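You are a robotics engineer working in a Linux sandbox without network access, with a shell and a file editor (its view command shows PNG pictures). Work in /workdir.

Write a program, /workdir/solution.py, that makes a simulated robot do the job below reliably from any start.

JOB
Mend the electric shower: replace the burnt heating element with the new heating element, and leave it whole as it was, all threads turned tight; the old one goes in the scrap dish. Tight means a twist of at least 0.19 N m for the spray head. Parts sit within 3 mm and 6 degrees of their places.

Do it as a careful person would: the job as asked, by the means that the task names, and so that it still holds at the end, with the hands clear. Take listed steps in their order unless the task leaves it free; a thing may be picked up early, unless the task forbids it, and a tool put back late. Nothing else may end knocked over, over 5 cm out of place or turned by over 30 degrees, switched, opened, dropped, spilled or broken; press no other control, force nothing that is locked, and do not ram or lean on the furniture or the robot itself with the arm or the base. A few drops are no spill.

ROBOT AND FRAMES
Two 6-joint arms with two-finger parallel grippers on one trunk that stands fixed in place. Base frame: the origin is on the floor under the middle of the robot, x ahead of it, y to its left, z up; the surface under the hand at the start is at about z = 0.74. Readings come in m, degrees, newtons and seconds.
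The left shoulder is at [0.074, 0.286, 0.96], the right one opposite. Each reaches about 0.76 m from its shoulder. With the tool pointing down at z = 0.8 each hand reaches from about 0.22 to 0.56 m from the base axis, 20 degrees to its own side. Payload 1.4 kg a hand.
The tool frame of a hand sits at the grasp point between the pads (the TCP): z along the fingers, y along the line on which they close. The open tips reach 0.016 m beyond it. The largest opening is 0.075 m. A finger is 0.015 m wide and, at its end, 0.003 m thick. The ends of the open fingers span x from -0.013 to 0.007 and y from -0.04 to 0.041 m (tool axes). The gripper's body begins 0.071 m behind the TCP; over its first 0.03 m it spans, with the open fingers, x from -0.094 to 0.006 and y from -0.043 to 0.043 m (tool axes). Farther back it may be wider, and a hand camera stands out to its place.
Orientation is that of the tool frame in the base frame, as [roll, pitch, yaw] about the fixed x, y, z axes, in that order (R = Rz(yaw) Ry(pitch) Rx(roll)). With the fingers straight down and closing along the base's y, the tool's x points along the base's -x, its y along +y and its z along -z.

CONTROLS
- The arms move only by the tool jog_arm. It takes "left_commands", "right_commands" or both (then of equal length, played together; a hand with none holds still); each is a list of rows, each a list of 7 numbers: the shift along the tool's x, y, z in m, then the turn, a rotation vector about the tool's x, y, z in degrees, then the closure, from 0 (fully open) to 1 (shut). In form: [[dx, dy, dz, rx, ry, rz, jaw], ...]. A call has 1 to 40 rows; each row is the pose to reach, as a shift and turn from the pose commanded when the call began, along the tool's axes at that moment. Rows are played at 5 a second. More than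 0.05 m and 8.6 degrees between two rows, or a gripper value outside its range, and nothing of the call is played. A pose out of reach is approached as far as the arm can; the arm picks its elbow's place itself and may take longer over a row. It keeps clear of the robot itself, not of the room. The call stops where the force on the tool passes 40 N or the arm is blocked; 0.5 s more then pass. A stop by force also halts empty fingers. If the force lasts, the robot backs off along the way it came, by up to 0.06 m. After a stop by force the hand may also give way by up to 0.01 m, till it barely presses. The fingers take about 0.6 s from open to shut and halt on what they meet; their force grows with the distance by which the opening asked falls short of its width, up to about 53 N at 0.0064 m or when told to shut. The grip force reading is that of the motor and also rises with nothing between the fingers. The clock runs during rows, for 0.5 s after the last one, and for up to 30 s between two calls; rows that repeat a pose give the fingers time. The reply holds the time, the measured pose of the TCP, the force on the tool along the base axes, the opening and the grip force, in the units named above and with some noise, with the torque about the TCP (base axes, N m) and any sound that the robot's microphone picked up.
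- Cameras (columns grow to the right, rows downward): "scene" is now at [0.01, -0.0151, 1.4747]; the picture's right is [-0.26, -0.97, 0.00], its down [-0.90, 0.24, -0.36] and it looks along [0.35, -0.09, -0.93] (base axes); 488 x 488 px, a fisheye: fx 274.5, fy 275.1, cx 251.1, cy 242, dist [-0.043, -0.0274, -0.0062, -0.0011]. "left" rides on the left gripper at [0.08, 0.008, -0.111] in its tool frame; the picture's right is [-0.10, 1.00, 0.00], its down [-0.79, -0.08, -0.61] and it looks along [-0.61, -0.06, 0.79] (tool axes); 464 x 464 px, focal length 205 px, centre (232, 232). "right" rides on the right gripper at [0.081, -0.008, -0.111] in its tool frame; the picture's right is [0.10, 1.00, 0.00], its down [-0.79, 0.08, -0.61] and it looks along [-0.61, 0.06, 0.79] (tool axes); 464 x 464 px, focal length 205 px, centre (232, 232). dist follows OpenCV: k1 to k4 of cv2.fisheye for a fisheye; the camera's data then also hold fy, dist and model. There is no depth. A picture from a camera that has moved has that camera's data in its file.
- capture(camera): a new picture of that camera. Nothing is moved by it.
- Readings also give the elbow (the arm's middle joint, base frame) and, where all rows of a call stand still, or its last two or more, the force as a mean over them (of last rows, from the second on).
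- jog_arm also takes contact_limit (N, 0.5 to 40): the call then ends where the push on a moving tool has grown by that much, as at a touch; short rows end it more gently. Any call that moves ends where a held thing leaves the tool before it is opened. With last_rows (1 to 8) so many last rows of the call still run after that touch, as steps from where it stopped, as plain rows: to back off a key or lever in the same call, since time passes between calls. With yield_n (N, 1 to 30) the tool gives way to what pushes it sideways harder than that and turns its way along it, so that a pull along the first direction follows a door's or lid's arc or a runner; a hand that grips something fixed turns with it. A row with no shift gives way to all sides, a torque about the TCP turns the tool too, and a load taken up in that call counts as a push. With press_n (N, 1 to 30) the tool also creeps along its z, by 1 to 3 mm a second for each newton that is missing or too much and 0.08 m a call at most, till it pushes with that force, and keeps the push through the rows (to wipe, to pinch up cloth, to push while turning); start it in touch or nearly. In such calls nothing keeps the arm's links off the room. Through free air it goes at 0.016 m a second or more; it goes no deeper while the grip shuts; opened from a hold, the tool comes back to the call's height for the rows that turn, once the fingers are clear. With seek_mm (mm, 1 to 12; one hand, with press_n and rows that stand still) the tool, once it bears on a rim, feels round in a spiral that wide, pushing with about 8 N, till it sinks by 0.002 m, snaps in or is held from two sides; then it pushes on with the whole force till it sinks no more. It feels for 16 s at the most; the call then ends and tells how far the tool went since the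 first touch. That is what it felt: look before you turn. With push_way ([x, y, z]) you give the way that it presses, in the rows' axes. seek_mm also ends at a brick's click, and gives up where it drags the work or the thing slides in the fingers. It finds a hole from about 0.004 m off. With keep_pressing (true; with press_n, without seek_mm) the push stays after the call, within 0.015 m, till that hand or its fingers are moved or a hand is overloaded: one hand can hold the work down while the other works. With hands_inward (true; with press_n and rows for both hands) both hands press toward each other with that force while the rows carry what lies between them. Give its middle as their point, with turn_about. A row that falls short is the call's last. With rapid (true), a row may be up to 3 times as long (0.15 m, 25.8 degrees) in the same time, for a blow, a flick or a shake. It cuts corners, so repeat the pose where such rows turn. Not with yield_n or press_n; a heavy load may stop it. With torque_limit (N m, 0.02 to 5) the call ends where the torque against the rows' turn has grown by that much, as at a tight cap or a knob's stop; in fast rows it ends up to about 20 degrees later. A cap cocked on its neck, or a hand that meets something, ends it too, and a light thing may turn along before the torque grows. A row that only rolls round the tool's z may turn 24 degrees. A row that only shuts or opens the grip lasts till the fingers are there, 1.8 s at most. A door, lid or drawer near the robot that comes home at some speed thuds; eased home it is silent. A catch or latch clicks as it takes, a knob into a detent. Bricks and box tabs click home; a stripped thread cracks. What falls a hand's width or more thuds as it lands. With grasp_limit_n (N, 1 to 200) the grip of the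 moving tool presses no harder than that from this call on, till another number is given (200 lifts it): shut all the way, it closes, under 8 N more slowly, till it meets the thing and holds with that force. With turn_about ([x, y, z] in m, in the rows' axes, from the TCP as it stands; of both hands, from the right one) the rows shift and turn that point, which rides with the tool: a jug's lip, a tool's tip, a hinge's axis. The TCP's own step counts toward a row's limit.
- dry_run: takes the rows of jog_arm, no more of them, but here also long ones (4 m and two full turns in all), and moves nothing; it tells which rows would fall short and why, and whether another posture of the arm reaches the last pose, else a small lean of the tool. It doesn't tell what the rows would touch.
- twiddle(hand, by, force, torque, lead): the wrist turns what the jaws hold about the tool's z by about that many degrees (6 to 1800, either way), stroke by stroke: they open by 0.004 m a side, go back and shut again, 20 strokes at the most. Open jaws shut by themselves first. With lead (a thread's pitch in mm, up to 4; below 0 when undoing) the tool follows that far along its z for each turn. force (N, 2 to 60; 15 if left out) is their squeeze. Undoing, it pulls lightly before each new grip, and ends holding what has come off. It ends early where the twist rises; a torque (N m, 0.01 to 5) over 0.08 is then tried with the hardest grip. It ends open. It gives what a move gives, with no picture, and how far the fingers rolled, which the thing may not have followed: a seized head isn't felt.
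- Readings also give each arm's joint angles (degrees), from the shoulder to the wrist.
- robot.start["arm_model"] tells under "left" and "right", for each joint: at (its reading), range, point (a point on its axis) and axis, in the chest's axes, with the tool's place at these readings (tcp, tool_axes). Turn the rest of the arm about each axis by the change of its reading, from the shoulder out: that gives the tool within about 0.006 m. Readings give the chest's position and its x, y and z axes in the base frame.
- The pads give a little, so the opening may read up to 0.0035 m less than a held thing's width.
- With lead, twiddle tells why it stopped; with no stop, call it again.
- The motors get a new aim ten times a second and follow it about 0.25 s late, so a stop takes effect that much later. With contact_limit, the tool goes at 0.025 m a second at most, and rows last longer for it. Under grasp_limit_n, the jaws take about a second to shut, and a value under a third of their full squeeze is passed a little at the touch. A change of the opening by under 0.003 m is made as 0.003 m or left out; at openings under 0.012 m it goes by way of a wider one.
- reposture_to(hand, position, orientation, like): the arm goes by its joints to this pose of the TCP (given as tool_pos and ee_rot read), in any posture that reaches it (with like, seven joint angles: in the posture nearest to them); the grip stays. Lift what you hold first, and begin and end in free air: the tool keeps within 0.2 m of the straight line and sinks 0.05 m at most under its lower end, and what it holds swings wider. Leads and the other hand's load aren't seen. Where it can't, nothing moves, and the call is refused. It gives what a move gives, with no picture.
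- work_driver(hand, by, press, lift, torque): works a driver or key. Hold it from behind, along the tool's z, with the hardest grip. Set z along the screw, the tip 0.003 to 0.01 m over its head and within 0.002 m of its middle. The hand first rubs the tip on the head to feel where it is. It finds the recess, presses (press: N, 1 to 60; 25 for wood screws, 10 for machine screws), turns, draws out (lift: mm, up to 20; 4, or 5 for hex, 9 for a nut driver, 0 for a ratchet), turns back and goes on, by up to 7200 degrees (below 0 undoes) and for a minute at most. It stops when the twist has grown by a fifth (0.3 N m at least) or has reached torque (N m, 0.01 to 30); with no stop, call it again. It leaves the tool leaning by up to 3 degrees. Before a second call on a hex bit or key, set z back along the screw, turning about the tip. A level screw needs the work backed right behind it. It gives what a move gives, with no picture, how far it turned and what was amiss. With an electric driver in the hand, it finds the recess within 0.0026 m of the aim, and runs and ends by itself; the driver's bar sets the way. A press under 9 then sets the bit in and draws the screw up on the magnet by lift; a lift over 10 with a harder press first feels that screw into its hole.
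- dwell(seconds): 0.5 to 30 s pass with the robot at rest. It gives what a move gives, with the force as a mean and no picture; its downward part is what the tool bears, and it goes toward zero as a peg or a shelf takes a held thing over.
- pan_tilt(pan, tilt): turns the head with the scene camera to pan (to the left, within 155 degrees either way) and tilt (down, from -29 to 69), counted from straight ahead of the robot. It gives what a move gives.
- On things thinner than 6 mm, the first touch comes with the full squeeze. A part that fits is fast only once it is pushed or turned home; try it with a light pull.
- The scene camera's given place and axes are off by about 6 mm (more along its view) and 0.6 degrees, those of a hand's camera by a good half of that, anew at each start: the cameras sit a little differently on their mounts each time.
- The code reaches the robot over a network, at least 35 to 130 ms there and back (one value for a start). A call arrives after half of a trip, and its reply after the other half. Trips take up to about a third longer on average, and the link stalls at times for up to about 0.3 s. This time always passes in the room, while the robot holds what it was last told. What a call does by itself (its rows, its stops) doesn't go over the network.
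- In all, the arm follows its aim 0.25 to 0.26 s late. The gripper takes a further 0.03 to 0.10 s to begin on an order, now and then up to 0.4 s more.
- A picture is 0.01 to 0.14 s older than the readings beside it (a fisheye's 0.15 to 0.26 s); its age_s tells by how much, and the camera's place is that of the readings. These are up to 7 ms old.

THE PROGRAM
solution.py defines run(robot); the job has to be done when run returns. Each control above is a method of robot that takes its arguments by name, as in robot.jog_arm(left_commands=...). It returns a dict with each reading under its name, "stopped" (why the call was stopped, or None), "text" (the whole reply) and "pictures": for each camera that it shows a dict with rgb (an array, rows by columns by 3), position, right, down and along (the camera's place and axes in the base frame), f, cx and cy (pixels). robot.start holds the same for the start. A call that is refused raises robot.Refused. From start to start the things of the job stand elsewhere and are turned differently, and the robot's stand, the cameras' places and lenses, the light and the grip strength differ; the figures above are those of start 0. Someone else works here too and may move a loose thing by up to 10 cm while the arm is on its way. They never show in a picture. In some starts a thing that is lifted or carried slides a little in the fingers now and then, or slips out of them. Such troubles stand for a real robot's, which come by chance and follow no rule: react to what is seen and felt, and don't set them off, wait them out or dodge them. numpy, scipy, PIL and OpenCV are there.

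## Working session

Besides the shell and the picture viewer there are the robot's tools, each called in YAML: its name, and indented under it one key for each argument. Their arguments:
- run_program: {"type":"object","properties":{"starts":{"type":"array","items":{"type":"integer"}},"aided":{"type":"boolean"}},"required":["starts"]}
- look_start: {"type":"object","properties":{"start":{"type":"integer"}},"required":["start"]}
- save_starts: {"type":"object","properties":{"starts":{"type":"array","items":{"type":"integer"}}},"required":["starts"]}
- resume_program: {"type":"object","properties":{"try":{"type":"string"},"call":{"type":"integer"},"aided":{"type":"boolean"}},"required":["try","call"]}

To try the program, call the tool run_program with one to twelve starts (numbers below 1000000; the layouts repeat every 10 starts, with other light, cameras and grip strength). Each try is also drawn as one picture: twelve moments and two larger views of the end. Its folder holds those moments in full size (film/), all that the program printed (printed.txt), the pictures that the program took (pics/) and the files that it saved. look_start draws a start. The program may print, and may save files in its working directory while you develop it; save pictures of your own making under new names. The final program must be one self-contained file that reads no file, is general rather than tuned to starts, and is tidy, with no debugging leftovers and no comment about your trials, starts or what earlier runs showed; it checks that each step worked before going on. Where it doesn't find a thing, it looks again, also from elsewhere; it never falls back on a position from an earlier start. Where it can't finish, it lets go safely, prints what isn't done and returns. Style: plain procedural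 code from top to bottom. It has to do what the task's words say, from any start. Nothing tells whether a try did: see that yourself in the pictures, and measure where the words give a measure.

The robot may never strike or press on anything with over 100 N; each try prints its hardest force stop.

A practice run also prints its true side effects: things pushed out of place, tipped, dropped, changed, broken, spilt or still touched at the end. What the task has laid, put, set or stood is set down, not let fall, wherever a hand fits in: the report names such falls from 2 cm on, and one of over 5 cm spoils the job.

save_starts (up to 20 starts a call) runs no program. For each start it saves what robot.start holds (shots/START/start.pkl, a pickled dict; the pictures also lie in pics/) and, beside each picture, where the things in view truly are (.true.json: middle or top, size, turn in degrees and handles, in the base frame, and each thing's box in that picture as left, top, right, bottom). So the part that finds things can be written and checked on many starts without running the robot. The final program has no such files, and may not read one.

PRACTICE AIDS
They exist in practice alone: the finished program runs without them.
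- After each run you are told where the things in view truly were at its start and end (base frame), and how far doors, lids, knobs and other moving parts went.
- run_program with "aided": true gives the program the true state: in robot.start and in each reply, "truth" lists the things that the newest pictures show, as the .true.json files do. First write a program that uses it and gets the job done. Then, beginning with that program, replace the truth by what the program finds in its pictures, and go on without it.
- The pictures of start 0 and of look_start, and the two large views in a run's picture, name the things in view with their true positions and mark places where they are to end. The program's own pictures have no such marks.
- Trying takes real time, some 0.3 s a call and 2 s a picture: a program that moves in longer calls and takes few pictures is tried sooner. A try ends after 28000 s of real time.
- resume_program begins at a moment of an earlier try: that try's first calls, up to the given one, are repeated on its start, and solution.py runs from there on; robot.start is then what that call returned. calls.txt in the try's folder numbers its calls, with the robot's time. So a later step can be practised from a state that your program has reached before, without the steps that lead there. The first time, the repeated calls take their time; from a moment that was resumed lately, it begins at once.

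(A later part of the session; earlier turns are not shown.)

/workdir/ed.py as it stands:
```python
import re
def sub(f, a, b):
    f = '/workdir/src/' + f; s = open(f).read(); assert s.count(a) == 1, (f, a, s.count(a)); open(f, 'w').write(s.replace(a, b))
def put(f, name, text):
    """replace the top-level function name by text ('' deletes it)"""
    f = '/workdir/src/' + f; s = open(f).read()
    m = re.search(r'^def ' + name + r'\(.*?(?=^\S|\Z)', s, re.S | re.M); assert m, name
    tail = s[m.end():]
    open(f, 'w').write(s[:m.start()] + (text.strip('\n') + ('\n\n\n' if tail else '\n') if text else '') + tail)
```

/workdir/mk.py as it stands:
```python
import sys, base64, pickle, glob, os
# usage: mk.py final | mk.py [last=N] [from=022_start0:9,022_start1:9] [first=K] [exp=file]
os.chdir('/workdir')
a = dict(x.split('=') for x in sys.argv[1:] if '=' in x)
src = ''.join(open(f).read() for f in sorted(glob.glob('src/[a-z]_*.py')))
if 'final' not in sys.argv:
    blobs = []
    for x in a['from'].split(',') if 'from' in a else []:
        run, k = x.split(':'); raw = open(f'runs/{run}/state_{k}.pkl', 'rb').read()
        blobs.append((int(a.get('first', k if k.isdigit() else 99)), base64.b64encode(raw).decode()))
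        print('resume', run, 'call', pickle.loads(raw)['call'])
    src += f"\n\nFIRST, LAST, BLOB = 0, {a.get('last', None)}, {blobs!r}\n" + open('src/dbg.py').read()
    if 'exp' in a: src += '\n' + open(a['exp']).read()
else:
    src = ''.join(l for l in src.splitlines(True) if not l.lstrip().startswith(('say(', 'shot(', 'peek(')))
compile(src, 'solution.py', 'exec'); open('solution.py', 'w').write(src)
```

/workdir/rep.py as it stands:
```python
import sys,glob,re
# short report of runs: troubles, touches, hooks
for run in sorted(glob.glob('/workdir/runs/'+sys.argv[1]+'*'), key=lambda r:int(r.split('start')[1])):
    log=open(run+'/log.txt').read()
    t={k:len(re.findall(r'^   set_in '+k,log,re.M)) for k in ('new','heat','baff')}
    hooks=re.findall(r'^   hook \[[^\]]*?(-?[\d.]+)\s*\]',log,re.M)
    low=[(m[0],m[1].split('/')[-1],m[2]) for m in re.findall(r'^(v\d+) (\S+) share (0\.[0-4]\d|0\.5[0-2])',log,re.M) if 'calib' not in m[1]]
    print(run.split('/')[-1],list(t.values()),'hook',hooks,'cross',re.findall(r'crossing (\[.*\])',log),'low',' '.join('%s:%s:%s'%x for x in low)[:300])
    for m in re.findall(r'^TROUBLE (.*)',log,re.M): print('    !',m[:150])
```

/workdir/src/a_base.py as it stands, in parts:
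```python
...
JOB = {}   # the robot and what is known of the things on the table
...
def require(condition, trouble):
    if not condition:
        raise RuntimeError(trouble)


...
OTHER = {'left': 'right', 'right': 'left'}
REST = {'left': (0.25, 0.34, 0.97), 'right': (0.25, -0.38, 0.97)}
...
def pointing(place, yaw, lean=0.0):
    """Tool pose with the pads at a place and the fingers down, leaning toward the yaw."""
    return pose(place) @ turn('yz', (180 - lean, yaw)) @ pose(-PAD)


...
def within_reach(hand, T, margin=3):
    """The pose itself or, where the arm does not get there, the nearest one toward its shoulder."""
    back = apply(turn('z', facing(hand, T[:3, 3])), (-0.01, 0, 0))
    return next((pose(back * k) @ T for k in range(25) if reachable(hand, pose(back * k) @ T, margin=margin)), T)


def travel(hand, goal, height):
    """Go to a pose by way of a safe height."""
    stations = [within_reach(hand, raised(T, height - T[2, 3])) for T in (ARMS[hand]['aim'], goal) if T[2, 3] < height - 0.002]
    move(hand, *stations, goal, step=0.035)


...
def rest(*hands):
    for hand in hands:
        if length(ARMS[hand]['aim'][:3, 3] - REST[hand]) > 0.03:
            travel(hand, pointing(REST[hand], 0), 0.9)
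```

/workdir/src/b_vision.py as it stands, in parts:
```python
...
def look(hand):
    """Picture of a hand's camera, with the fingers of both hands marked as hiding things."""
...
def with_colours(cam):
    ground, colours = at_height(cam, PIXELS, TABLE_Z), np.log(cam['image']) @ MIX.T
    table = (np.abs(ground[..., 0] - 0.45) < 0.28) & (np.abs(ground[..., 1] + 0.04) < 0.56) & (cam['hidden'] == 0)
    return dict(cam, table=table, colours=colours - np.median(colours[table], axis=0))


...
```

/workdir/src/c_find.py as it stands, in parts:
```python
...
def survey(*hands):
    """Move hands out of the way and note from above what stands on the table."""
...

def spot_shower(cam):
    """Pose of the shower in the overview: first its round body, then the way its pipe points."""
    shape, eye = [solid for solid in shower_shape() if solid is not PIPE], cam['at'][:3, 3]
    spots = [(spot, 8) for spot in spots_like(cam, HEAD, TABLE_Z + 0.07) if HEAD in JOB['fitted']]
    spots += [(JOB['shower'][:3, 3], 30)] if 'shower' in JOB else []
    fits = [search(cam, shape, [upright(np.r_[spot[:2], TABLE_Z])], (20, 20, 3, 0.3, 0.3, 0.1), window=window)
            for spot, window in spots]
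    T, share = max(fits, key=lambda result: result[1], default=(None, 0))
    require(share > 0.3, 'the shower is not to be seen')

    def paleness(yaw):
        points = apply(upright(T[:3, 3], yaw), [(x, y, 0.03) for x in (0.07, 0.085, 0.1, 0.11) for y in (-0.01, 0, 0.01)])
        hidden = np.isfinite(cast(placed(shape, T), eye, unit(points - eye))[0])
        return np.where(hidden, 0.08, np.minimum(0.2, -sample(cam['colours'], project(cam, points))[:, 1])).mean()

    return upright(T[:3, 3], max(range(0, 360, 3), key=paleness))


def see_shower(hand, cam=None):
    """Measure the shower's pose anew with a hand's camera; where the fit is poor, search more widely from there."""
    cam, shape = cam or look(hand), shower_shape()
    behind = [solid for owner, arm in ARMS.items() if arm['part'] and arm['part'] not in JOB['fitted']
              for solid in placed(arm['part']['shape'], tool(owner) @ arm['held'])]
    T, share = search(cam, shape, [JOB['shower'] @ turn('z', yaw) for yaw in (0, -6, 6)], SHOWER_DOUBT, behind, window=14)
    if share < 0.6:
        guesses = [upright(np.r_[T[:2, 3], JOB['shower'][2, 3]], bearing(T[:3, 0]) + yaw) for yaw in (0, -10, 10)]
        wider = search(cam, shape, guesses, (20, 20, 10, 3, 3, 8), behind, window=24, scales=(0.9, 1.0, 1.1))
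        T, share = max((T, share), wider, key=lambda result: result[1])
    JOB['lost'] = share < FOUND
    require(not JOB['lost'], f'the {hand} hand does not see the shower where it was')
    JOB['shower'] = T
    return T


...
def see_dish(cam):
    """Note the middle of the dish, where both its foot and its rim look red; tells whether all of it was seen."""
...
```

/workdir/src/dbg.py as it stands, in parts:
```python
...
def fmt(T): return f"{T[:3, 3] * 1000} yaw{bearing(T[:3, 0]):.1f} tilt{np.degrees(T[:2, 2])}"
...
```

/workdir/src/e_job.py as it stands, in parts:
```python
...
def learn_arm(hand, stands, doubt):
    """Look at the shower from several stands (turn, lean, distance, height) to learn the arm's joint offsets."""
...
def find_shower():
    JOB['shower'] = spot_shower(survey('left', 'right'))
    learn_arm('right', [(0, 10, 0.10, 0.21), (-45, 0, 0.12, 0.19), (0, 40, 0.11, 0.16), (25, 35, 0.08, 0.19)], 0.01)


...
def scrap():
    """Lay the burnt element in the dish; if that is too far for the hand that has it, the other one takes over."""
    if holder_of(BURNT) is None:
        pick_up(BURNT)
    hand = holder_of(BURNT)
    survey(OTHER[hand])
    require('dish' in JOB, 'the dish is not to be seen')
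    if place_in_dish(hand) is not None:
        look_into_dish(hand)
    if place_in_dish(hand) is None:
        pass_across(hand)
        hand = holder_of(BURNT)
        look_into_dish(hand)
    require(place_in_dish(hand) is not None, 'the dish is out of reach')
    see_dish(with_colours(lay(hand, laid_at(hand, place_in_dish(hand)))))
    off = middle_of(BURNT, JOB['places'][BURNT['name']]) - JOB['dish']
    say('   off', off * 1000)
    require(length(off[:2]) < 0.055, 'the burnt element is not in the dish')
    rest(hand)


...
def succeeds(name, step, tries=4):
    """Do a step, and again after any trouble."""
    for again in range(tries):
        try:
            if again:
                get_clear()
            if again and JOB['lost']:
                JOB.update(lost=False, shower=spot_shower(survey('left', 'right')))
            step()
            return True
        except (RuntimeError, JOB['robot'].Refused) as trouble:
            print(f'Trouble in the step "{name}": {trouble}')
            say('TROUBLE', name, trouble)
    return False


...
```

```bash
cd /workdir && ls -la . src tmp | head -90; for d in runs/*; do n=$(ls $d | wc -l); [ $n -gt 0 ] && echo -n "$(basename $d):$n "; done
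```

```text
.:
total 144
drwxr-xr-x   9 agent agent  4096 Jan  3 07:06 .
drwxr-xr-x  22 root  root   4096 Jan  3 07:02 ..
drwxr-xr-x   2 agent agent  4096 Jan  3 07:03 dev
-rw-r--r--   1 agent agent   523 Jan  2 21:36 ed.py
-rwxr-xr-x   1 agent agent   109 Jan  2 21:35 lg.sh
-rw-r--r--   1 agent agent  1457 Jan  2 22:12 lib.py
-rw-r--r--   1 agent agent   979 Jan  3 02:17 mk.py
drwxr-xr-x   2 agent agent  4096 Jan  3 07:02 pics
-rwxr-xr-x   1 agent agent   249 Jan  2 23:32 pl.sh
-rw-r--r--   1 agent agent   728 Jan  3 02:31 rep.py
drwxr-xr-x 135 agent agent  4096 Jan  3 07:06 runs
drwxr-xr-x  22 agent agent  4096 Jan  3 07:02 shots
-rw-r--r--   1 agent agent 81648 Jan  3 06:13 solution.py
drwxr-xr-x   2 agent agent  4096 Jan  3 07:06 src
drwxr-xr-x   3 agent agent  4096 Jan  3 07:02 start0
drwxr-xr-x   9 agent agent  4096 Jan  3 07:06 tmp
-rw-r--r--   1 agent agent   917 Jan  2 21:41 vs.py

src:
total 100
drwxr-xr-x 2 agent agent  4096 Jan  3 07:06 .
drwxr-xr-x 9 agent agent  4096 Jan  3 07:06 ..
-rw-r--r-- 1 agent agent 11928 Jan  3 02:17 a_base.py
-rw-r--r-- 1 agent agent 17415 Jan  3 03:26 b_vision.py
-rw-r--r-- 1 agent agent 12732 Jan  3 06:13 c_find.py
-rw-r--r-- 1 agent agent 13437 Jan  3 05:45 d_handle.py
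-rw-r--r-- 1 agent agent  6018 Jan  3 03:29 dbg.py
-rw-r--r-- 1 agent agent 20084 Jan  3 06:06 e_job.py

tmp:
total 6144
drwxr-xr-x 9 agent agent    4096 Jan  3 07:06 .
drwxr-xr-x 9 agent agent    4096 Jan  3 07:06 ..
-rw-r--r-- 1 agent agent  636882 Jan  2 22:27 a.png
-rw-r--r-- 1 agent agent   40484 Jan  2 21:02 core.py
-rw-r--r-- 1 agent agent   15936 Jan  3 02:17 e1.py
-rw-r--r-- 1 agent agent   13991 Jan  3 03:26 e2.py
-rw-r--r-- 1 agent agent    9037 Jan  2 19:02 err.pkl
-rw-r--r-- 1 agent agent  460764 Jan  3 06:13 m.png
-rw-r--r-- 1 agent agent 1101088 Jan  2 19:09 m2.png
-rw-r--r-- 1 agent agent 1557321 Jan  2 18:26 m3.png
-rw-r--r-- 1 agent agent 1384088 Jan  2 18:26 m4.png
-rw-r--r-- 1 agent agent    3493 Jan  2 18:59 mounts.pkl
-rw-r--r-- 1 agent agent     651 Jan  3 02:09 mv.py
drwxr-xr-x 2 agent agent    4096 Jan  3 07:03 src_v1
drwxr-xr-x 2 agent agent    4096 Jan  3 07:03 src_v2
drwxr-xr-x 2 agent agent    4096 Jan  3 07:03 src_v3
drwxr-xr-x 2 agent agent    4096 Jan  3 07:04 src_v4
drwxr-xr-x 2 agent agent    4096 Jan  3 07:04 src_v5
drwxr-xr-x 2 agent agent    4096 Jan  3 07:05 src_v6
drwxr-xr-x 2 agent agent    4096 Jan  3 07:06 src_v7
-rw-r--r-- 1 agent agent    1087 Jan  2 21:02 t.py
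-rw-r--r-- 1 agent agent    1508 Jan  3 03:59 t1.py
-rw-r--r-- 1 agent agent    1735 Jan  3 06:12 t2.py
-rw-r--r-- 1 agent agent     472 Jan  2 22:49 x1.py
-rw-r--r-- 1 agent agent    1503 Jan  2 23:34 x2.py
-rw-r--r-- 1 agent agent    1604 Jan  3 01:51 x3.py
-rw-r--r-- 1 agent agent     797 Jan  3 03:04 x4.py
-rw-r--r-- 1 agent agent     407 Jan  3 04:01 x5.py
-rw-r--r-- 1 agent agent     927 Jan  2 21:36 x_dry.py
-rw-r--r-- 1 agent agent  971688 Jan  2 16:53 z.png
002_start1:1 003_start0:13 004_start5:12 005_start5:14 006_start5:4 007_start5:12 008_start5:13 009_start5:5 010_start5:6 011_start5:11 012_start5:17 013_start5:5 014_start5:4 015_start0:21 015_start1:21 015_start13:21 015_start6:21 016_start0:12 016_start13:12 016_start6:12 017_start13:4 017_start6:4 018_start0:22 018_start6:55 019_start6:13 020_start6:6 021_start0:36 021_start1:36 021_start6:36 022_start0:69 022_start1:69 022_start6:58 023_start0:63 024_start1:16 025_start0:16 026_start1:94 027_start1:20 028_start1:31 029_start1:11 030_start1:7 031_start1:20 032_start0:149 032_start1:87 032_start2:75 032_start3:64 032_start4:66 032_start5:77 032_start6:141 032_start7:108 032_start8:195 032_start9:70 033_start3:10 034_start4:10 035_start7:10 036_start1:10 037_start0:175 037_start1:182 037_start2:113 037_start3:75 037_start4:79 037_start5:228 037_start6:211 037_start7:185 037_start8:192 037_start9:210 038_start5:30 039_start6:60 040_start5:38 041_start5:28 042_start999:50 043_start10:172 043_start11:188 043_start12:186 043_start13:186 043_start14:58 043_start15:122 043_start16:89 043_start17:172 043_start18:240 043_start19:199 044_start15:6 045_start14:12 046_start14:69 047_start14:99 048_start14:92 049_start14:188 049_start15:174 049_start16:198 049_start20:182 049_start21:180 049_start22:178 049_start23:184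 049_start24:184 049_start26:215 049_start27:180 049_start28:204 049_start29:155 050_start25:221 050_start29:200 050_start30:207 050_start31:61 050_start32:184 050_start33:202 050_start34:202 050_start35:192 050_start36:212 050_start37:200 050_start38:206 050_start39:188 
```

```bash
cd /workdir && find runs/00* runs/01* runs/02* runs/03* runs/04[0-8]* -name 'v*.pkl' -delete; find runs/00* runs/01* runs/02* runs/03* runs/04[0-8]* -name 'v*.jpg' -delete; du -sh runs; cp src/*.py tmp/src_v7/; python3 mk.py; ls -la solution.py
```

```text
1.6G	runs
-rw-r--r-- 1 agent agent 81648 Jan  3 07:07 solution.py
```

run_program:
  starts: [59,60,56]
  aided: true

```text
start 59: the program ran to its end; ended at 578 s after 388 calls; force stops 0; side effects: none; picture: runs/053_start59/film.png
truly, at the start (base frame, m): electric shower middle [0.513, -0.078, 0.77], turned -102.0 degrees; new heating element middle [0.473, -0.317, 0.771], turned -67.0 degrees; spray head middle [0.509, -0.095, 0.822], turned -102.0 degrees; scrap dish top [0.505, 0.179, 0.744], turned -69.0 degrees; card holder middle [0.473, -0.317, 0.747], turned -67.0 degrees; scrap dish middle [0.505, 0.179, 0.752], turned -69.0 degrees
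truly, at the end (base frame, m): electric shower middle [0.511, -0.081, 0.77], turned -100.0 degrees; spray head middle [0.508, -0.098, 0.822], turned -25.0 degrees; burnt heating element middle [0.53, 0.177, 0.756], turned -36.0 degrees; scrap dish top [0.505, 0.179, 0.744], turned -69.0 degrees; card holder middle [0.47, -0.318, 0.747], turned -67.0 degrees; scrap dish middle [0.505, 0.179, 0.752], turned -69.0 degrees
truly, parts that move: kitchen light switch slides from 0 (shut) to 4 (open) mm: -0 at the start, -0 to -0 on the way, -0 at the end
The shower is mended.

start 60: the program ran to its end; ended at 586 s after 397 calls; force stops 0; side effects: none; picture: runs/053_start60/film.png
truly, at the start (base frame, m): electric shower middle [0.537, -0.132, 0.77], turned -80.0 degrees; new heating element middle [0.512, -0.335, 0.771], turned -67.0 degrees; spray head middle [0.54, -0.15, 0.822], turned -80.0 degrees; scrap dish top [0.483, 0.173, 0.744], turned -76.0 degrees; card holder middle [0.512, -0.335, 0.747], turned -67.0 degrees; scrap dish middle [0.483, 0.173, 0.752], turned -76.0 degrees
truly, at the end (base frame, m): electric shower middle [0.532, -0.133, 0.77], turned -80.0 degrees; spray head middle [0.535, -0.15, 0.822], turned -6.0 degrees; burnt heating element middle [0.489, 0.184, 0.757], turned -42.0 degrees; scrap dish top [0.483, 0.173, 0.744], turned -76.0 degrees; card holder middle [0.509, -0.335, 0.747], turned -67.0 degrees; scrap dish middle [0.483, 0.173, 0.752], turned -76.0 degrees
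truly, parts that move: kitchen light switch slides from 0 (shut) to 4 (open) mm: -0 at the start, -0 to -0 on the way, -0 at the end
The shower is mended.

start 56: the program ran to its end; ended at 641 s after 428 calls; force stops 0; side effects: none; picture: runs/053_start56/film.png
truly, at the start (base frame, m): electric shower middle [0.502, 0.048, 0.77], turned -88.0 degrees; new heating element middle [0.549, -0.174, 0.752], turned 57.0 degrees; spray head middle [0.502, 0.031, 0.822], turned -88.0 degrees; scrap dish top [0.475, 0.285, 0.744], turned -84.0 degrees; card holder middle [0.443, -0.194, 0.747], turned -93.0 degrees; scrap dish middle [0.475, 0.285, 0.752], turned -84.0 degrees
truly, at the end (base frame, m): electric shower middle [0.496, 0.049, 0.77], turned -88.0 degrees; spray head middle [0.497, 0.031, 0.822], turned -13.0 degrees; burnt heating element middle [0.469, 0.279, 0.757], turned 87.0 degrees; scrap dish top [0.475, 0.285, 0.744], turned -84.0 degrees; scrap dish middle [0.475, 0.285, 0.752], turned -84.0 degrees; card holder middle [0.443, -0.194, 0.747], turned -93.0 degrees
truly, parts that move: kitchen light switch slides from 0 (shut) to 4 (open) mm: -0 at the start, -0 to -0 on the way, -0 at the end
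The shower is mended.
```

```bash
cd /workdir && python3 rep.py 053 | cut -c1-260; awk '/^== 7/,/^== 9/' runs/053_start59/log.txt | cut -c1-200 | head -70
```

```text
053_start56 [3, 1, 1] hook ['10.6'] cross ['[ -2.  -12.8   1.4]'] low v2:spot_shower:0.03 v3:spot_shower:0.26 v52:see_held:0.51 v56:pins:0.00
053_start59 [5, 2, 2] hook ['9.7'] cross [] low v2:spot_shower:0.06 v3:spot_shower:0.13 v36:pins:0.00
053_start60 [5, 1, 1] hook ['11.5'] cross [] low v2:spot_shower:0.12 v3:spot_shower:0.08 v37:pins:0.00
== 7 call 142 t=224.6 electric  [0.393, -0.018, 0.77] y-74.0 t0 [0.74, 0.8] | new heati [0.473, -0.317, 0.771] y-67.0 t0 [0.747, 0.796] | heating c [0.467, -0.193, 0.768] y-67.0 t0 [0.74, 0.796] | spr
  #143 t225 hold_pipe/watch_shower/jaws l n1 p[371.4  94.9 885.7] lag[-0.7 -2.9  1.4][-0.   0.1  0.1] F[-0.2, -1.1, 0.9] T[0.01, 0.0, -0.03] w0.0746 
  #144 t227 hold_pipe/watch_shower/travel l n3 p[372.2  96.7 886.4] lag[ 0.1 -1.1  2.1][ 0.  -0.1  0.1] F[-0.1, -0.1, 0.1] T[0.06, 0.04, 0.03] w0.0746 
v21 pull_out/hold_pipe/see_shower share 0.74 [379.1 -34.9 738.7] yaw105.6 tilt[0.1 0. ]
  #146 t228 pull_out/hold_pipe/jaws l n1 p[372.2  96.7 886.4] lag[ 0.1 -1.1  2.1][ 0.  -0.1  0.1] F[0.7, 0.3, -0.4] T[-0.02, -0.02, 0.04] w0.0547 
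  #147 t230 pull_out/hold_pipe/settle l n7 p[377.   29.2 784.3] lag[ 1.7 -0.2  2.9][-0.1 -0.2 -0. ] F[1.0, 0.9, 1.4] T[-0.01, 0.05, -0.04] w0.0547 
  #148 t231 pull_out/hold_pipe/settle l n2 p[374.9  29.6 781.9] lag[1.  0.1 2.8][-0.3 -0.4 -0. ] F[-0.8, 0.2, 0.5] T[-0.01, 0.01, -0.04] w0.0547 
  #149 t232 pull_out/hold_pipe l n1 p[373.6  30.1 768.1] lag[-0.4  0.7  1.5][ 0.1 -0.  -0.1] F[0.9, 0.3, 2.2] T[0.0, 0.01, 0.0] w0.0547 
  #150 t233 hold_pipe/grip/jaws l n1 p[374.   29.8 768.1] lag[-0.   0.4  1.5][0.1 0.  0. ] F[-0.1, 1.0, 0.0] T[-0.03, -0.03, -0.02] w0.0259 
  #151 t234 pull_out/grip_seated/jaws r n1 p[ 461.5 -186.8  832.6] lag[-1.7  0.5 -4.5][-0.3  0.5  0. ] F[0.3, 0.1, 0.0] T[0.03, 0.0, -0.05] w0.0487 
  #152 t237 pull_out/grip_seated/travel r n10 p[394.5 -17.  870.7] lag[1.5 0.3 4.8][0.4 0.1 0.3] F[0.7, -0.1, 1.3] T[0.0, 0.03, 0.0] w0.0487 
v22 pull_out/grip_seated/see_shower share 0.81 [379.7 -34.9 741.2] yaw110.0 tilt[-0.3 -0.3]
  #154 t239 pull_out/grip_seated/settle r n3 p[395.4 -17.4 840.7] lag[1.6 0.2 4.3][ 0.2 -0.4 -0.3] F[0.5, -1.0, 0.1] T[0.02, 0.03, -0.02] w0.0487 
  #155 t240 pull_out/grip_seated/settle r n2 p[393.4 -17.1 835.6] lag[0.8 0.7 2.6][ 0.2 -0.3 -0.1] F[1.0, 0.6, 1.0] T[-0.01, -0.02, -0.01] w0.0487 
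  #156 t241 pull_out/grip_seated r n2 p[394.7 -17.1 816. ] lag[1.7 0.7 2.7][ 0.1 -0.2 -0.1] F[0.9, -0.6, 0.4] T[-0.05, -0.02, 0.0] w0.0487 
  #157 t242 close_on/grip/jaws r n1 p[393.8 -16.4 815.2] lag[0.8 1.4 1.9][ 0.4 -0.1 -0.1] F[1.9, 0.5, 1.8] T[-0.23, 0.16, -0.03] w0.024 
  #159 t243 pull_out l n3 p[374.4  32.  766. ] lag[ 27.1 -23.4  30.9][-5.8 -6.5 -1.6] F[-0.6, -2.1, 6.5] T[0.01, -0.15, -0.01] w0.0259 
  #159 t243 pull_out r n3 p[395.4 -18.5 817.5] lag[ -9.8   3.7 -15.8][0.4 2.4 0.4] F[3.8, 5.8, -4.9] T[-0.17, 0.17, -0.04] w0.024 
  #161 t244 pull_out l n2 p[373.2  32.5 764.7] lag[ 40.6 -36.6  43.3][-9.  -9.7 -2.4] F[1.1, -2.7, 9.8] T[0.03, 0.12, -0.04] w0.0259 
  #161 t244 pull_out r n2 p[395.6 -19.5 817.6] lag[-15.3   5.2 -25.8][0.3 3.8 0.8] F[-0.7, 2.7, -7.8] T[-0.34, -0.15, 0.04] w0.024 
  #163 t245 pull_out l n2 p[371.5  32.7 763.2] lag[ 54.5 -50.5  54. ][-12.1 -12.8  -2.9] F[1.2, -3.6, 9.0] T[-0.14, 0.12, 0.05] w0.0259 
  #163 t245 pull_out r n2 p[395.1 -20.9 817.9] lag[-21.3   6.6 -35.8][-0.   5.2  1.2] F[-4.9, 1.7, -12.3] T[-0.28, -0.3, -0.02] w0.024 
  #165 t246 pull_out l n2 p[367.5  35.9 758.6] lag[ 66.8 -61.7  60. ][-14.9 -15.5  -3.9] F[3.6, -5.0, 10.7] T[-0.28, -0.1, -0.12] w0.0259 heard: pop
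  #165 t246 pull_out r n2 p[412.8 -22.4 858.8] lag[-8.9  8.1 -5.3][1.4 1.5 0.3] F[0.4, 0.3, 0.4] T[0.04, 0.1, -0.04] w0.024 heard: pop
  #166 t248 pull_out l n7 p[370.3  34.1 766.4] lag[-3.7  4.7 -8.4][1.  1.4 0.2] F[0.7, 0.4, -0.1] T[0.04, 0.0, 0.0] w0.0259 
  #166 t248 pull_out r n7 p[ 441.2 -147.3  882. ] lag[-0.5  0.1 -2.9][-0.2  0.5 -0.2] F[0.4, -0.4, 0.1] T[0.0, -0.05, 0.0] w0.024 
  #167 t250 pull_out/watch_shower/jaws l n1 p[374.   31.  772.9] lag[-0.   1.6 -1.9][0.3 0.3 0.1] F[0.3, 0.1, -0.9] T[0.0, 0.02, 0.0] w0.0749 
  #168 t252 pull_out/watch_shower/travel l n8 p[344.1  91.4 885.2] lag[-1.6 -1.8  2.3][-0.5  0.2 -0.4] F[-0.4, 0.8, 1.0] T[0.0, 0.03, -0.03] w0.0749 
== 8 call 168 t=252.0 electric  [0.391, -0.017, 0.77] y-75.0 t0 [0.74, 0.8] | new heati [0.473, -0.317, 0.771] y-67.0 t0 [0.747, 0.796] | heating c [0.467, -0.193, 0.768] y-67.0 t0 [0.74, 0.796] | spr
  #169 t256 survey/rest/travel l n15 p[264.  340.5 982.5] lag[ 0.1 -1.4  1. ][-0.2 -0.1 -0.6] F[-1.0, -0.6, 0.5] T[-0.01, -0.02, -0.01] w0.0749 
   dish [515.5 191.3 744. ] [102.5 135.7]
  #171 t260 scrap/look_into_dish/carry r n17 p[498.6 183.1 890. ] lag[-0.8  0.6  1.5][-0.1 -0.2 -0.1] F[-4.2, -5.0, -1.1] T[0.01, -0.02, 0.02] w0.024 
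v23 scrap/look_into_dish/see_held share 0.97 [503.7 179.4 835.2] yaw136.8 tilt[-21.1 -20.5]
   dish [513.8 181.8 744. ] [109.4 139.5]
  #173 t261 scrap/lay/carry r n3 p[516.8 197.  845.5] lag[-2.1  1.6 -0.4][-0.3  0.2 -0.1] F[3.1, 4.0, -1.1] T[-0.05, 0.01, -0.01] w0.024 
  #174 t263 scrap/lay r n5 p[517.4 197.7 808.2] lag[-2.   1.7  2.4][-0.3  0.3 -0.1] F[-1.3, -0.6, -0.2] T[-0.03, 0.01, 0.02] w0.024 
  #175 t264 lay/let_go/jaws r n1 p[518.2 198.5 809.5] lag[-1.2  2.5  3.7][ 0.1  0.1 -0. ] F[-0.5, 0.3, 0.0] T[-0.06, 0.0, 0.0] w0.049 
  #176 t265 scrap/lay r n4 p[499.5 178.6 876.7] lag[-3.6  0.4 -8.3][-0.3  0.6  0. ] F[-1.1, -1.7, -0.2] T[0.03, -0.04, 0.0] w0.049 
  #177 t266 lay/look_down_at/jaws r n1 p[499.7 178.9 877. ] lag[-3.4  0.7 -8. ][-0.4  0.5  0. ] F[-0.2, 0.4, -0.6] T[0.0, 0.0, -0.02] w0.0749 
  #178 t270 lay/look_down_at/travel r n10 p[430.5  98.1 898.9] lag[ 0.4 -1.2  2.3][ 0.1 -0.1  0.4] F[2.9, 4.1, 0.4] T[-0.04, 0.01, 0.03] w0.0749 
v24 scrap/lay/see_loose share 0.61 [533.4 162.3 738.8] yaw-0.0 tilt[-0.2 -0. ]
v25 lay/see_loose/improved share 0.74 [545.7 182.  772.1] yaw47.1 tilt[-35.8 -44.7]
v26 lay/see_loose/improved share 0.80 [555.6 192.  757.2] yaw-122.4 tilt[-34.8 -45.5]
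   dish [518.2 179.2 744. ] [108.  138.8]
   off [22.6 -6.6 13.3]
  #180 t274 scrap/rest/travel r n16 p[ 269.3 -385.8  981.1] lag[-1.3  1.6 -2.7][0.  0.4 0.4] F[-1.9, 2.0, -1.3] T[-0.06, -0.06, -0.01] w0.0749 
== 9 call 180 t=273.9 electric  [0.391, -0.017, 0.77] y-75.0 t0 [0.74, 0.8] | baffle pl [0.379, -0.416, 0.752] y-110.0 t0 [0.74, 0.765] | new heati [0.473, -0.317, 0.771] y-67.0 t0 [0.747, 0.796] | he
```

View /workdir/runs/053_start59/film.png

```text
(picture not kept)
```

```bash
cd /workdir && python3 - <<'EOF'
from ed import *
sub('c_find.py','''def spot_shower(cam):
    """Pose of the shower in the overview: first its round body, then the way its pipe points."""''','''def look_across(hand):
    """Picture of the whole table from a hand's camera, for what is not to be seen from above."""
    x, y, z = REST[hand]
    travel(hand, pointing((x + 0.03, 0.5 * y, z), -25 * np.sign(y)), z)
    cam = with_colours(look(hand))
    rest(hand)
    return cam


def spot_shower(cam):
    """Pose of the shower in a picture of the table, or None: first its round body, then the way its pipe points."""''')
sub('c_find.py','''    require(share > 0.3, 'the shower is not to be seen')
''','''    if share < 0.3:
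        return None
''')
sub('c_find.py','''def see_shower(hand, cam=None):''','''def seek_shower():
    """Look for the shower from above and, failing that, from either side."""
    T = spot_shower(survey('left', 'right'))
    for hand in ('right', 'left'):
        if T is None:
            T = spot_shower(look_across(hand))
    require(T is not None, 'the shower is not to be seen')
    JOB.update(shower=T, lost=False)


def see_shower(hand, cam=None):''')
sub('e_job.py',"""    JOB['shower'] = spot_shower(survey('left', 'right'))
""","""    seek_shower()
""")
sub('e_job.py',"""                JOB.update(lost=False, shower=spot_shower(survey('left', 'right')))
""","""                seek_shower()
""")
sub('e_job.py',"""    require('dish' in JOB, 'the dish is not to be seen')
""","""    if 'dish' not in JOB:
        see_dish(look_across(OTHER[hand]))
    require('dish' in JOB, 'the dish is not to be seen')
""")
EOF
cat > tmp/x6.py <<'EOF'
def experiment():
    T = spot_shower(survey('left', 'right')); print('top', fmt(T)[:34], JOB['dish'][:2] * 1000)
    for hand in ('left', 'right'):
        cam = look_across(hand); T = spot_shower(cam); JOB.pop('dish', None); ok = see_dish(cam)
        print(hand, None if T is None else fmt(T)[:34], ok, JOB.get('dish', np.zeros(2))[:2] * 1000)
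    JOB['shower'] = T
    learn_arm('right', [(0, 10, 0.10, 0.21), (-45, 0, 0.12, 0.19), (0, 40, 0.11, 0.16), (25, 35, 0.08, 0.19)], 0.01)
    print('learnt', fmt(JOB['shower'])[:34])
EOF
python3 mk.py last=1 exp=tmp/x6.py
```

```text
(no output)
```

run_program:
  starts: [52,53,54,55,56,58]
  aided: true

```text
start 52: the program ran to its end; ended at 31 s after 25 calls; force stops 0; side effects: none; picture: runs/054_start52/film.png
truly, at the start (base frame, m): electric shower middle [0.514, -0.123, 0.77], turned -72.0 degrees; new heating element middle [0.494, -0.371, 0.771], turned -103.0 degrees; spray head middle [0.52, -0.14, 0.822], turned -72.0 degrees; scrap dish top [0.525, 0.112, 0.744], turned -111.0 degrees; card holder middle [0.494, -0.371, 0.747], turned -103.0 degrees; scrap dish middle [0.525, 0.112, 0.752], turned -111.0 degrees
truly, at the end (base frame, m): electric shower middle [0.514, -0.123, 0.77], turned -72.0 degrees; spray head middle [0.52, -0.14, 0.822], turned -72.0 degrees; scrap dish top [0.525, 0.112, 0.744], turned -111.0 degrees; card holder middle [0.494, -0.371, 0.747], turned -103.0 degrees; scrap dish middle [0.525, 0.112, 0.752], turned -111.0 degrees; leaflet middle [0.813, -0.165, 0.873], turned -91.0 degrees
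The shower is mended.
top [ 519.9 -145.6  740.7] yaw108.0 ti [523.3 104.9]
left [620.3 -92.6 739.1] yaw39.0 tilt[0 True [522.7  94.6]
right [ 522.3 -139.7  743.6] yaw111.0 ti False [536.9  75.5]
learnt [ 518.4 -138.8  740. ] yaw108.3 ti

start 53: the program ran to its end; ended at 34 s after 25 calls; force stops 0; side effects: none; picture: runs/054_start53/film.png
truly, at the start (base frame, m): electric shower middle [0.504, -0.083, 0.77], turned -94.0 degrees; new heating element middle [0.464, -0.263, 0.771], turned -89.0 degrees; spray head middle [0.503, -0.101, 0.822], turned -94.0 degrees; scrap dish top [0.486, 0.239, 0.744], turned -64.0 degrees; card holder middle [0.464, -0.263, 0.747], turned -89.0 degrees; scrap dish middle [0.486, 0.239, 0.752], turned -64.0 degrees
truly, at the end (base frame, m): electric shower middle [0.504, -0.083, 0.77], turned -94.0 degrees; new heating element middle [0.464, -0.263, 0.771], turned -89.0 degrees; spray head middle [0.503, -0.101, 0.822], turned -94.0 degrees; scrap dish top [0.486, 0.239, 0.744], turned -64.0 degrees; card holder middle [0.464, -0.263, 0.747], turned -89.0 degrees; scrap dish middle [0.486, 0.239, 0.752], turned -64.0 degrees; leaflet middle [0.833, -0.1, 0.873], turned -91.0 degrees
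The shower is mended.
top [501.6 -94.  743.1] yaw87.0 tilt[0 [486. 247.]
left [496.4 -79.3 738.2] yaw87.0 tilt[0 True [460.5 259. ]
right [499.4 -87.2 745.6] yaw87.0 tilt[0 False [0. 0.]
learnt [496.6 -90.2 740. ] yaw87.5 tilt[0

start 54: the program ran to its end; ended at 33 s after 25 calls; force stops 0; side effects: none; picture: runs/054_start54/film.png
truly, at the start (base frame, m): electric shower middle [0.518, -0.066, 0.77], turned -108.0 degrees; new heating element middle [0.417, -0.336, 0.752], turned 77.0 degrees; spray head middle [0.513, -0.083, 0.822], turned -108.0 degrees; scrap dish top [0.476, 0.182, 0.744], turned -101.0 degrees; scrap dish middle [0.476, 0.182, 0.752], turned -101.0 degrees; card holder middle [0.51, -0.271, 0.747], turned -104.0 degrees
truly, at the end (base frame, m): electric shower middle [0.518, -0.066, 0.77], turned -108.0 degrees; new heating element middle [0.417, -0.336, 0.752], turned 77.0 degrees; spray head middle [0.513, -0.083, 0.822], turned -108.0 degrees; scrap dish top [0.476, 0.182, 0.744], turned -101.0 degrees; card holder middle [0.51, -0.271, 0.747], turned -104.0 degrees; scrap dish middle [0.476, 0.182, 0.752], turned -101.0 degrees; leaflet middle [0.817, -0.104, 0.873], turned -92.0 degrees
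The shower is mended.
top [502.8 -74.4 743.4] yaw72.0 tilt[0 [467.4 189.7]
left [ 560.5 -104.9  741.5] yaw78.0 til True [486.8 144.2]
right [505.5 -64.2 743.7] yaw75.0 tilt[0 False [0. 0.]
learnt [498.7 -69.4 740. ] yaw73.6 tilt[0

start 55: the program ran to its end; ended at 32 s after 25 calls; force stops 0; side effects: none; picture: runs/054_start55/film.png
truly, at the start (base frame, m): electric shower middle [0.493, -0.101, 0.77], turned -110.0 degrees; new heating element middle [0.497, -0.357, 0.771], turned -100.0 degrees; spray head middle [0.487, -0.117, 0.822], turned -110.0 degrees; scrap dish top [0.505, 0.119, 0.744], turned -93.0 degrees; card holder middle [0.497, -0.357, 0.747], turned -100.0 degrees; scrap dish middle [0.505, 0.119, 0.752], turned -93.0 degrees
truly, at the end (base frame, m): electric shower middle [0.493, -0.101, 0.77], turned -110.0 degrees; new heating element middle [0.497, -0.357, 0.771], turned -100.0 degrees; spray head middle [0.487, -0.117, 0.822], turned -110.0 degrees; scrap dish top [0.505, 0.119, 0.744], turned -93.0 degrees; card holder middle [0.497, -0.357, 0.747], turned -100.0 degrees; scrap dish middle [0.505, 0.119, 0.752], turned -93.0 degrees; leaflet middle [0.82, -0.176, 0.873], turned -90.0 degrees
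The shower is mended.
top [ 476.  -110.3  744.6] yaw69.0 til [499.5 125.5]
left None True [508.5 112. ]
right [ 481.8 -112.2  739.9] yaw72.0 til False [0. 0.]
learnt [ 483.5 -111.8  740. ] yaw70.3 til

start 56: the program ran to its end; ended at 34 s after 25 calls; force stops 0; side effects: none; picture: runs/054_start56/film.png
truly, at the start (base frame, m): electric shower middle [0.502, 0.048, 0.77], turned -88.0 degrees; new heating element middle [0.549, -0.174, 0.752], turned 57.0 degrees; spray head middle [0.502, 0.031, 0.822], turned -88.0 degrees; scrap dish top [0.475, 0.285, 0.744], turned -84.0 degrees; card holder middle [0.443, -0.194, 0.747], turned -93.0 degrees; scrap dish middle [0.475, 0.285, 0.752], turned -84.0 degrees
truly, at the end (base frame, m): electric shower middle [0.502, 0.048, 0.77], turned -88.0 degrees; new heating element middle [0.549, -0.174, 0.752], turned 57.0 degrees; spray head middle [0.502, 0.031, 0.822], turned -88.0 degrees; scrap dish top [0.475, 0.285, 0.744], turned -84.0 degrees; card holder middle [0.443, -0.194, 0.747], turned -93.0 degrees; scrap dish middle [0.475, 0.285, 0.752], turned -84.0 degrees; leaflet middle [0.817, -0.024, 0.873], turned -94.0 degrees
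The shower is mended.
top [513.7  41.4 743.9] yaw93.0 tilt[0 [489.7 300.7]
left [508.4  31.6 748.2] yaw87.0 tilt[0 True [495.1 289.9]
right [492.6   2.8 732.9] yaw147.0 tilt[ False [0. 0.]
learnt [511.9  21.5 740. ] yaw139.0 tilt[

start 58: the program ran to its end; ended at 32 s after 25 calls; force stops 0; side effects: none; picture: runs/054_start58/film.png
truly, at the start (base frame, m): electric shower middle [0.503, -0.029, 0.77], turned -105.0 degrees; new heating element middle [0.361, -0.157, 0.752], turned -30.0 degrees; spray head middle [0.498, -0.047, 0.822], turned -105.0 degrees; scrap dish top [0.479, 0.195, 0.744], turned -90.0 degrees; scrap dish middle [0.479, 0.195, 0.752], turned -90.0 degrees; card holder middle [0.501, -0.256, 0.747], turned -87.0 degrees
truly, at the end (base frame, m): electric shower middle [0.503, -0.029, 0.77], turned -105.0 degrees; new heating element middle [0.361, -0.157, 0.752], turned -30.0 degrees; spray head middle [0.498, -0.047, 0.822], turned -105.0 degrees; scrap dish top [0.479, 0.195, 0.744], turned -90.0 degrees; card holder middle [0.501, -0.256, 0.747], turned -87.0 degrees; scrap dish middle [0.479, 0.195, 0.752], turned -90.0 degrees; leaflet middle [0.822, -0.037, 0.873], turned -93.0 degrees
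The shower is mended.
top [509.  -39.1 740.8] yaw75.0 tilt[0 [492. 202.]
left [487.3 -42.  737.9] yaw75.0 tilt[0 False [471. 235.]
right [511.1 -28.2 749.2] yaw78.0 tilt[0 False [0. 0.]
learnt [481.8 -44.8 740. ] yaw75.2 tilt[0
```

```bash
cd /workdir && python3 - <<'EOF'
from ed import *
sub('c_find.py','''    x, y, z = REST[hand]
    travel(hand, pointing((x + 0.03, 0.5 * y, z), -25 * np.sign(y)), z)
''','''    x, y, z = REST[hand]
    travel(hand, within_reach(hand, pointing((x + 0.12, 0.2 * y, z), 0)), z)
''')
EOF
python3 mk.py last=1 exp=tmp/x6.py
```

```text
(no output)
```

run_program:
  starts: [52,54,55,56]
  aided: true

```text
start 52: the program ran to its end; ended at 36 s after 25 calls; force stops 0; side effects: none; picture: runs/055_start52/film.png
truly, at the start (base frame, m): electric shower middle [0.514, -0.123, 0.77], turned -72.0 degrees; new heating element middle [0.494, -0.371, 0.771], turned -103.0 degrees; spray head middle [0.52, -0.14, 0.822], turned -72.0 degrees; scrap dish top [0.525, 0.112, 0.744], turned -111.0 degrees; card holder middle [0.494, -0.371, 0.747], turned -103.0 degrees; scrap dish middle [0.525, 0.112, 0.752], turned -111.0 degrees
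truly, at the end (base frame, m): electric shower middle [0.514, -0.123, 0.77], turned -72.0 degrees; new heating element middle [0.494, -0.371, 0.771], turned -103.0 degrees; spray head middle [0.52, -0.14, 0.822], turned -72.0 degrees; scrap dish top [0.525, 0.112, 0.744], turned -111.0 degrees; card holder middle [0.494, -0.371, 0.747], turned -103.0 degrees; scrap dish middle [0.525, 0.112, 0.752], turned -111.0 degrees; leaflet middle [0.813, -0.165, 0.873], turned -91.0 degrees
The shower is mended.
top [ 520.3 -145.8  740.4] yaw108.0 ti [523.3 104.9]
left [ 506.5 -148.4  746.2] yaw-6.0 til True [526.8 100.6]
right [ 528.  -140.8  743.5] yaw111.0 ti True [517.3 108.6]
learnt [ 520.1 -140.7  740. ] yaw107.9 ti

start 54: the program ran to its end; ended at 37 s after 25 calls; force stops 0; side effects: none; picture: runs/055_start54/film.png
truly, at the start (base frame, m): electric shower middle [0.518, -0.066, 0.77], turned -108.0 degrees; new heating element middle [0.417, -0.336, 0.752], turned 77.0 degrees; spray head middle [0.513, -0.083, 0.822], turned -108.0 degrees; scrap dish top [0.476, 0.182, 0.744], turned -101.0 degrees; scrap dish middle [0.476, 0.182, 0.752], turned -101.0 degrees; card holder middle [0.51, -0.271, 0.747], turned -104.0 degrees
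truly, at the end (base frame, m): electric shower middle [0.518, -0.066, 0.77], turned -108.0 degrees; new heating element middle [0.417, -0.336, 0.752], turned 77.0 degrees; spray head middle [0.513, -0.083, 0.822], turned -108.0 degrees; scrap dish top [0.476, 0.182, 0.744], turned -101.0 degrees; card holder middle [0.51, -0.271, 0.747], turned -104.0 degrees; scrap dish middle [0.476, 0.182, 0.752], turned -101.0 degrees; leaflet middle [0.817, -0.104, 0.873], turned -92.0 degrees
The shower is mended.
top [502.9 -74.4 743.4] yaw72.0 tilt[0 [467.4 189.7]
left [ 553.8 -114.3  740.4] yaw87.0 til True [477.9 169.2]
right [511.9 -68.1 744.2] yaw75.0 tilt[0 True [461.7 199.4]
learnt [502.  -73.6 740. ] yaw73.0 tilt[0

start 55: the program ran to its end; ended at 36 s after 25 calls; force stops 0; side effects: none; picture: runs/055_start55/film.png
truly, at the start (base frame, m): electric shower middle [0.493, -0.101, 0.77], turned -110.0 degrees; new heating element middle [0.497, -0.357, 0.771], turned -100.0 degrees; spray head middle [0.487, -0.117, 0.822], turned -110.0 degrees; scrap dish top [0.505, 0.119, 0.744], turned -93.0 degrees; card holder middle [0.497, -0.357, 0.747], turned -100.0 degrees; scrap dish middle [0.505, 0.119, 0.752], turned -93.0 degrees
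truly, at the end (base frame, m): electric shower middle [0.493, -0.101, 0.77], turned -110.0 degrees; new heating element middle [0.497, -0.357, 0.771], turned -100.0 degrees; spray head middle [0.487, -0.117, 0.822], turned -110.0 degrees; scrap dish top [0.505, 0.119, 0.744], turned -93.0 degrees; card holder middle [0.497, -0.357, 0.747], turned -100.0 degrees; scrap dish middle [0.505, 0.119, 0.752], turned -93.0 degrees; leaflet middle [0.82, -0.176, 0.873], turned -90.0 degrees
The shower is mended.
top [ 476.  -110.3  744.6] yaw69.0 til [499.5 125.5]
left [ 489.5 -124.6  748.5] yaw72.0 til True [502.5 112. ]
right [ 483.6 -113.2  741.3] yaw72.0 til True [498.  125.5]
learnt [ 484.2 -112.9  740. ] yaw69.9 til

start 56: the program ran to its end; ended at 37 s after 25 calls; force stops 0; side effects: none; picture: runs/055_start56/film.png
truly, at the start (base frame, m): electric shower middle [0.502, 0.048, 0.77], turned -88.0 degrees; new heating element middle [0.549, -0.174, 0.752], turned 57.0 degrees; spray head middle [0.502, 0.031, 0.822], turned -88.0 degrees; scrap dish top [0.475, 0.285, 0.744], turned -84.0 degrees; card holder middle [0.443, -0.194, 0.747], turned -93.0 degrees; scrap dish middle [0.475, 0.285, 0.752], turned -84.0 degrees
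truly, at the end (base frame, m): electric shower middle [0.502, 0.048, 0.77], turned -88.0 degrees; new heating element middle [0.549, -0.174, 0.752], turned 57.0 degrees; spray head middle [0.502, 0.031, 0.822], turned -88.0 degrees; scrap dish top [0.475, 0.285, 0.744], turned -84.0 degrees; card holder middle [0.443, -0.194, 0.747], turned -93.0 degrees; scrap dish middle [0.475, 0.285, 0.752], turned -84.0 degrees; leaflet middle [0.817, -0.024, 0.873], turned -94.0 degrees
The shower is mended.
top [513.7  41.4 743.9] yaw93.0 tilt[0 [489.7 300.7]
left [505.9  29.8 748.2] yaw90.0 tilt[0 True [490.1 291.1]
right [495.6   9.7 737.1] yaw93.0 tilt[0 True [465.7 241.8]
learnt [514.6  25.  740. ] yaw91.9 tilt[0
```

```bash
cd /workdir && rm -rf runs/054*/v*.pkl runs/055*/v*.pkl; python3 mk.py; cp src/*.py tmp/src_v7/
```

```text
(no output)
```

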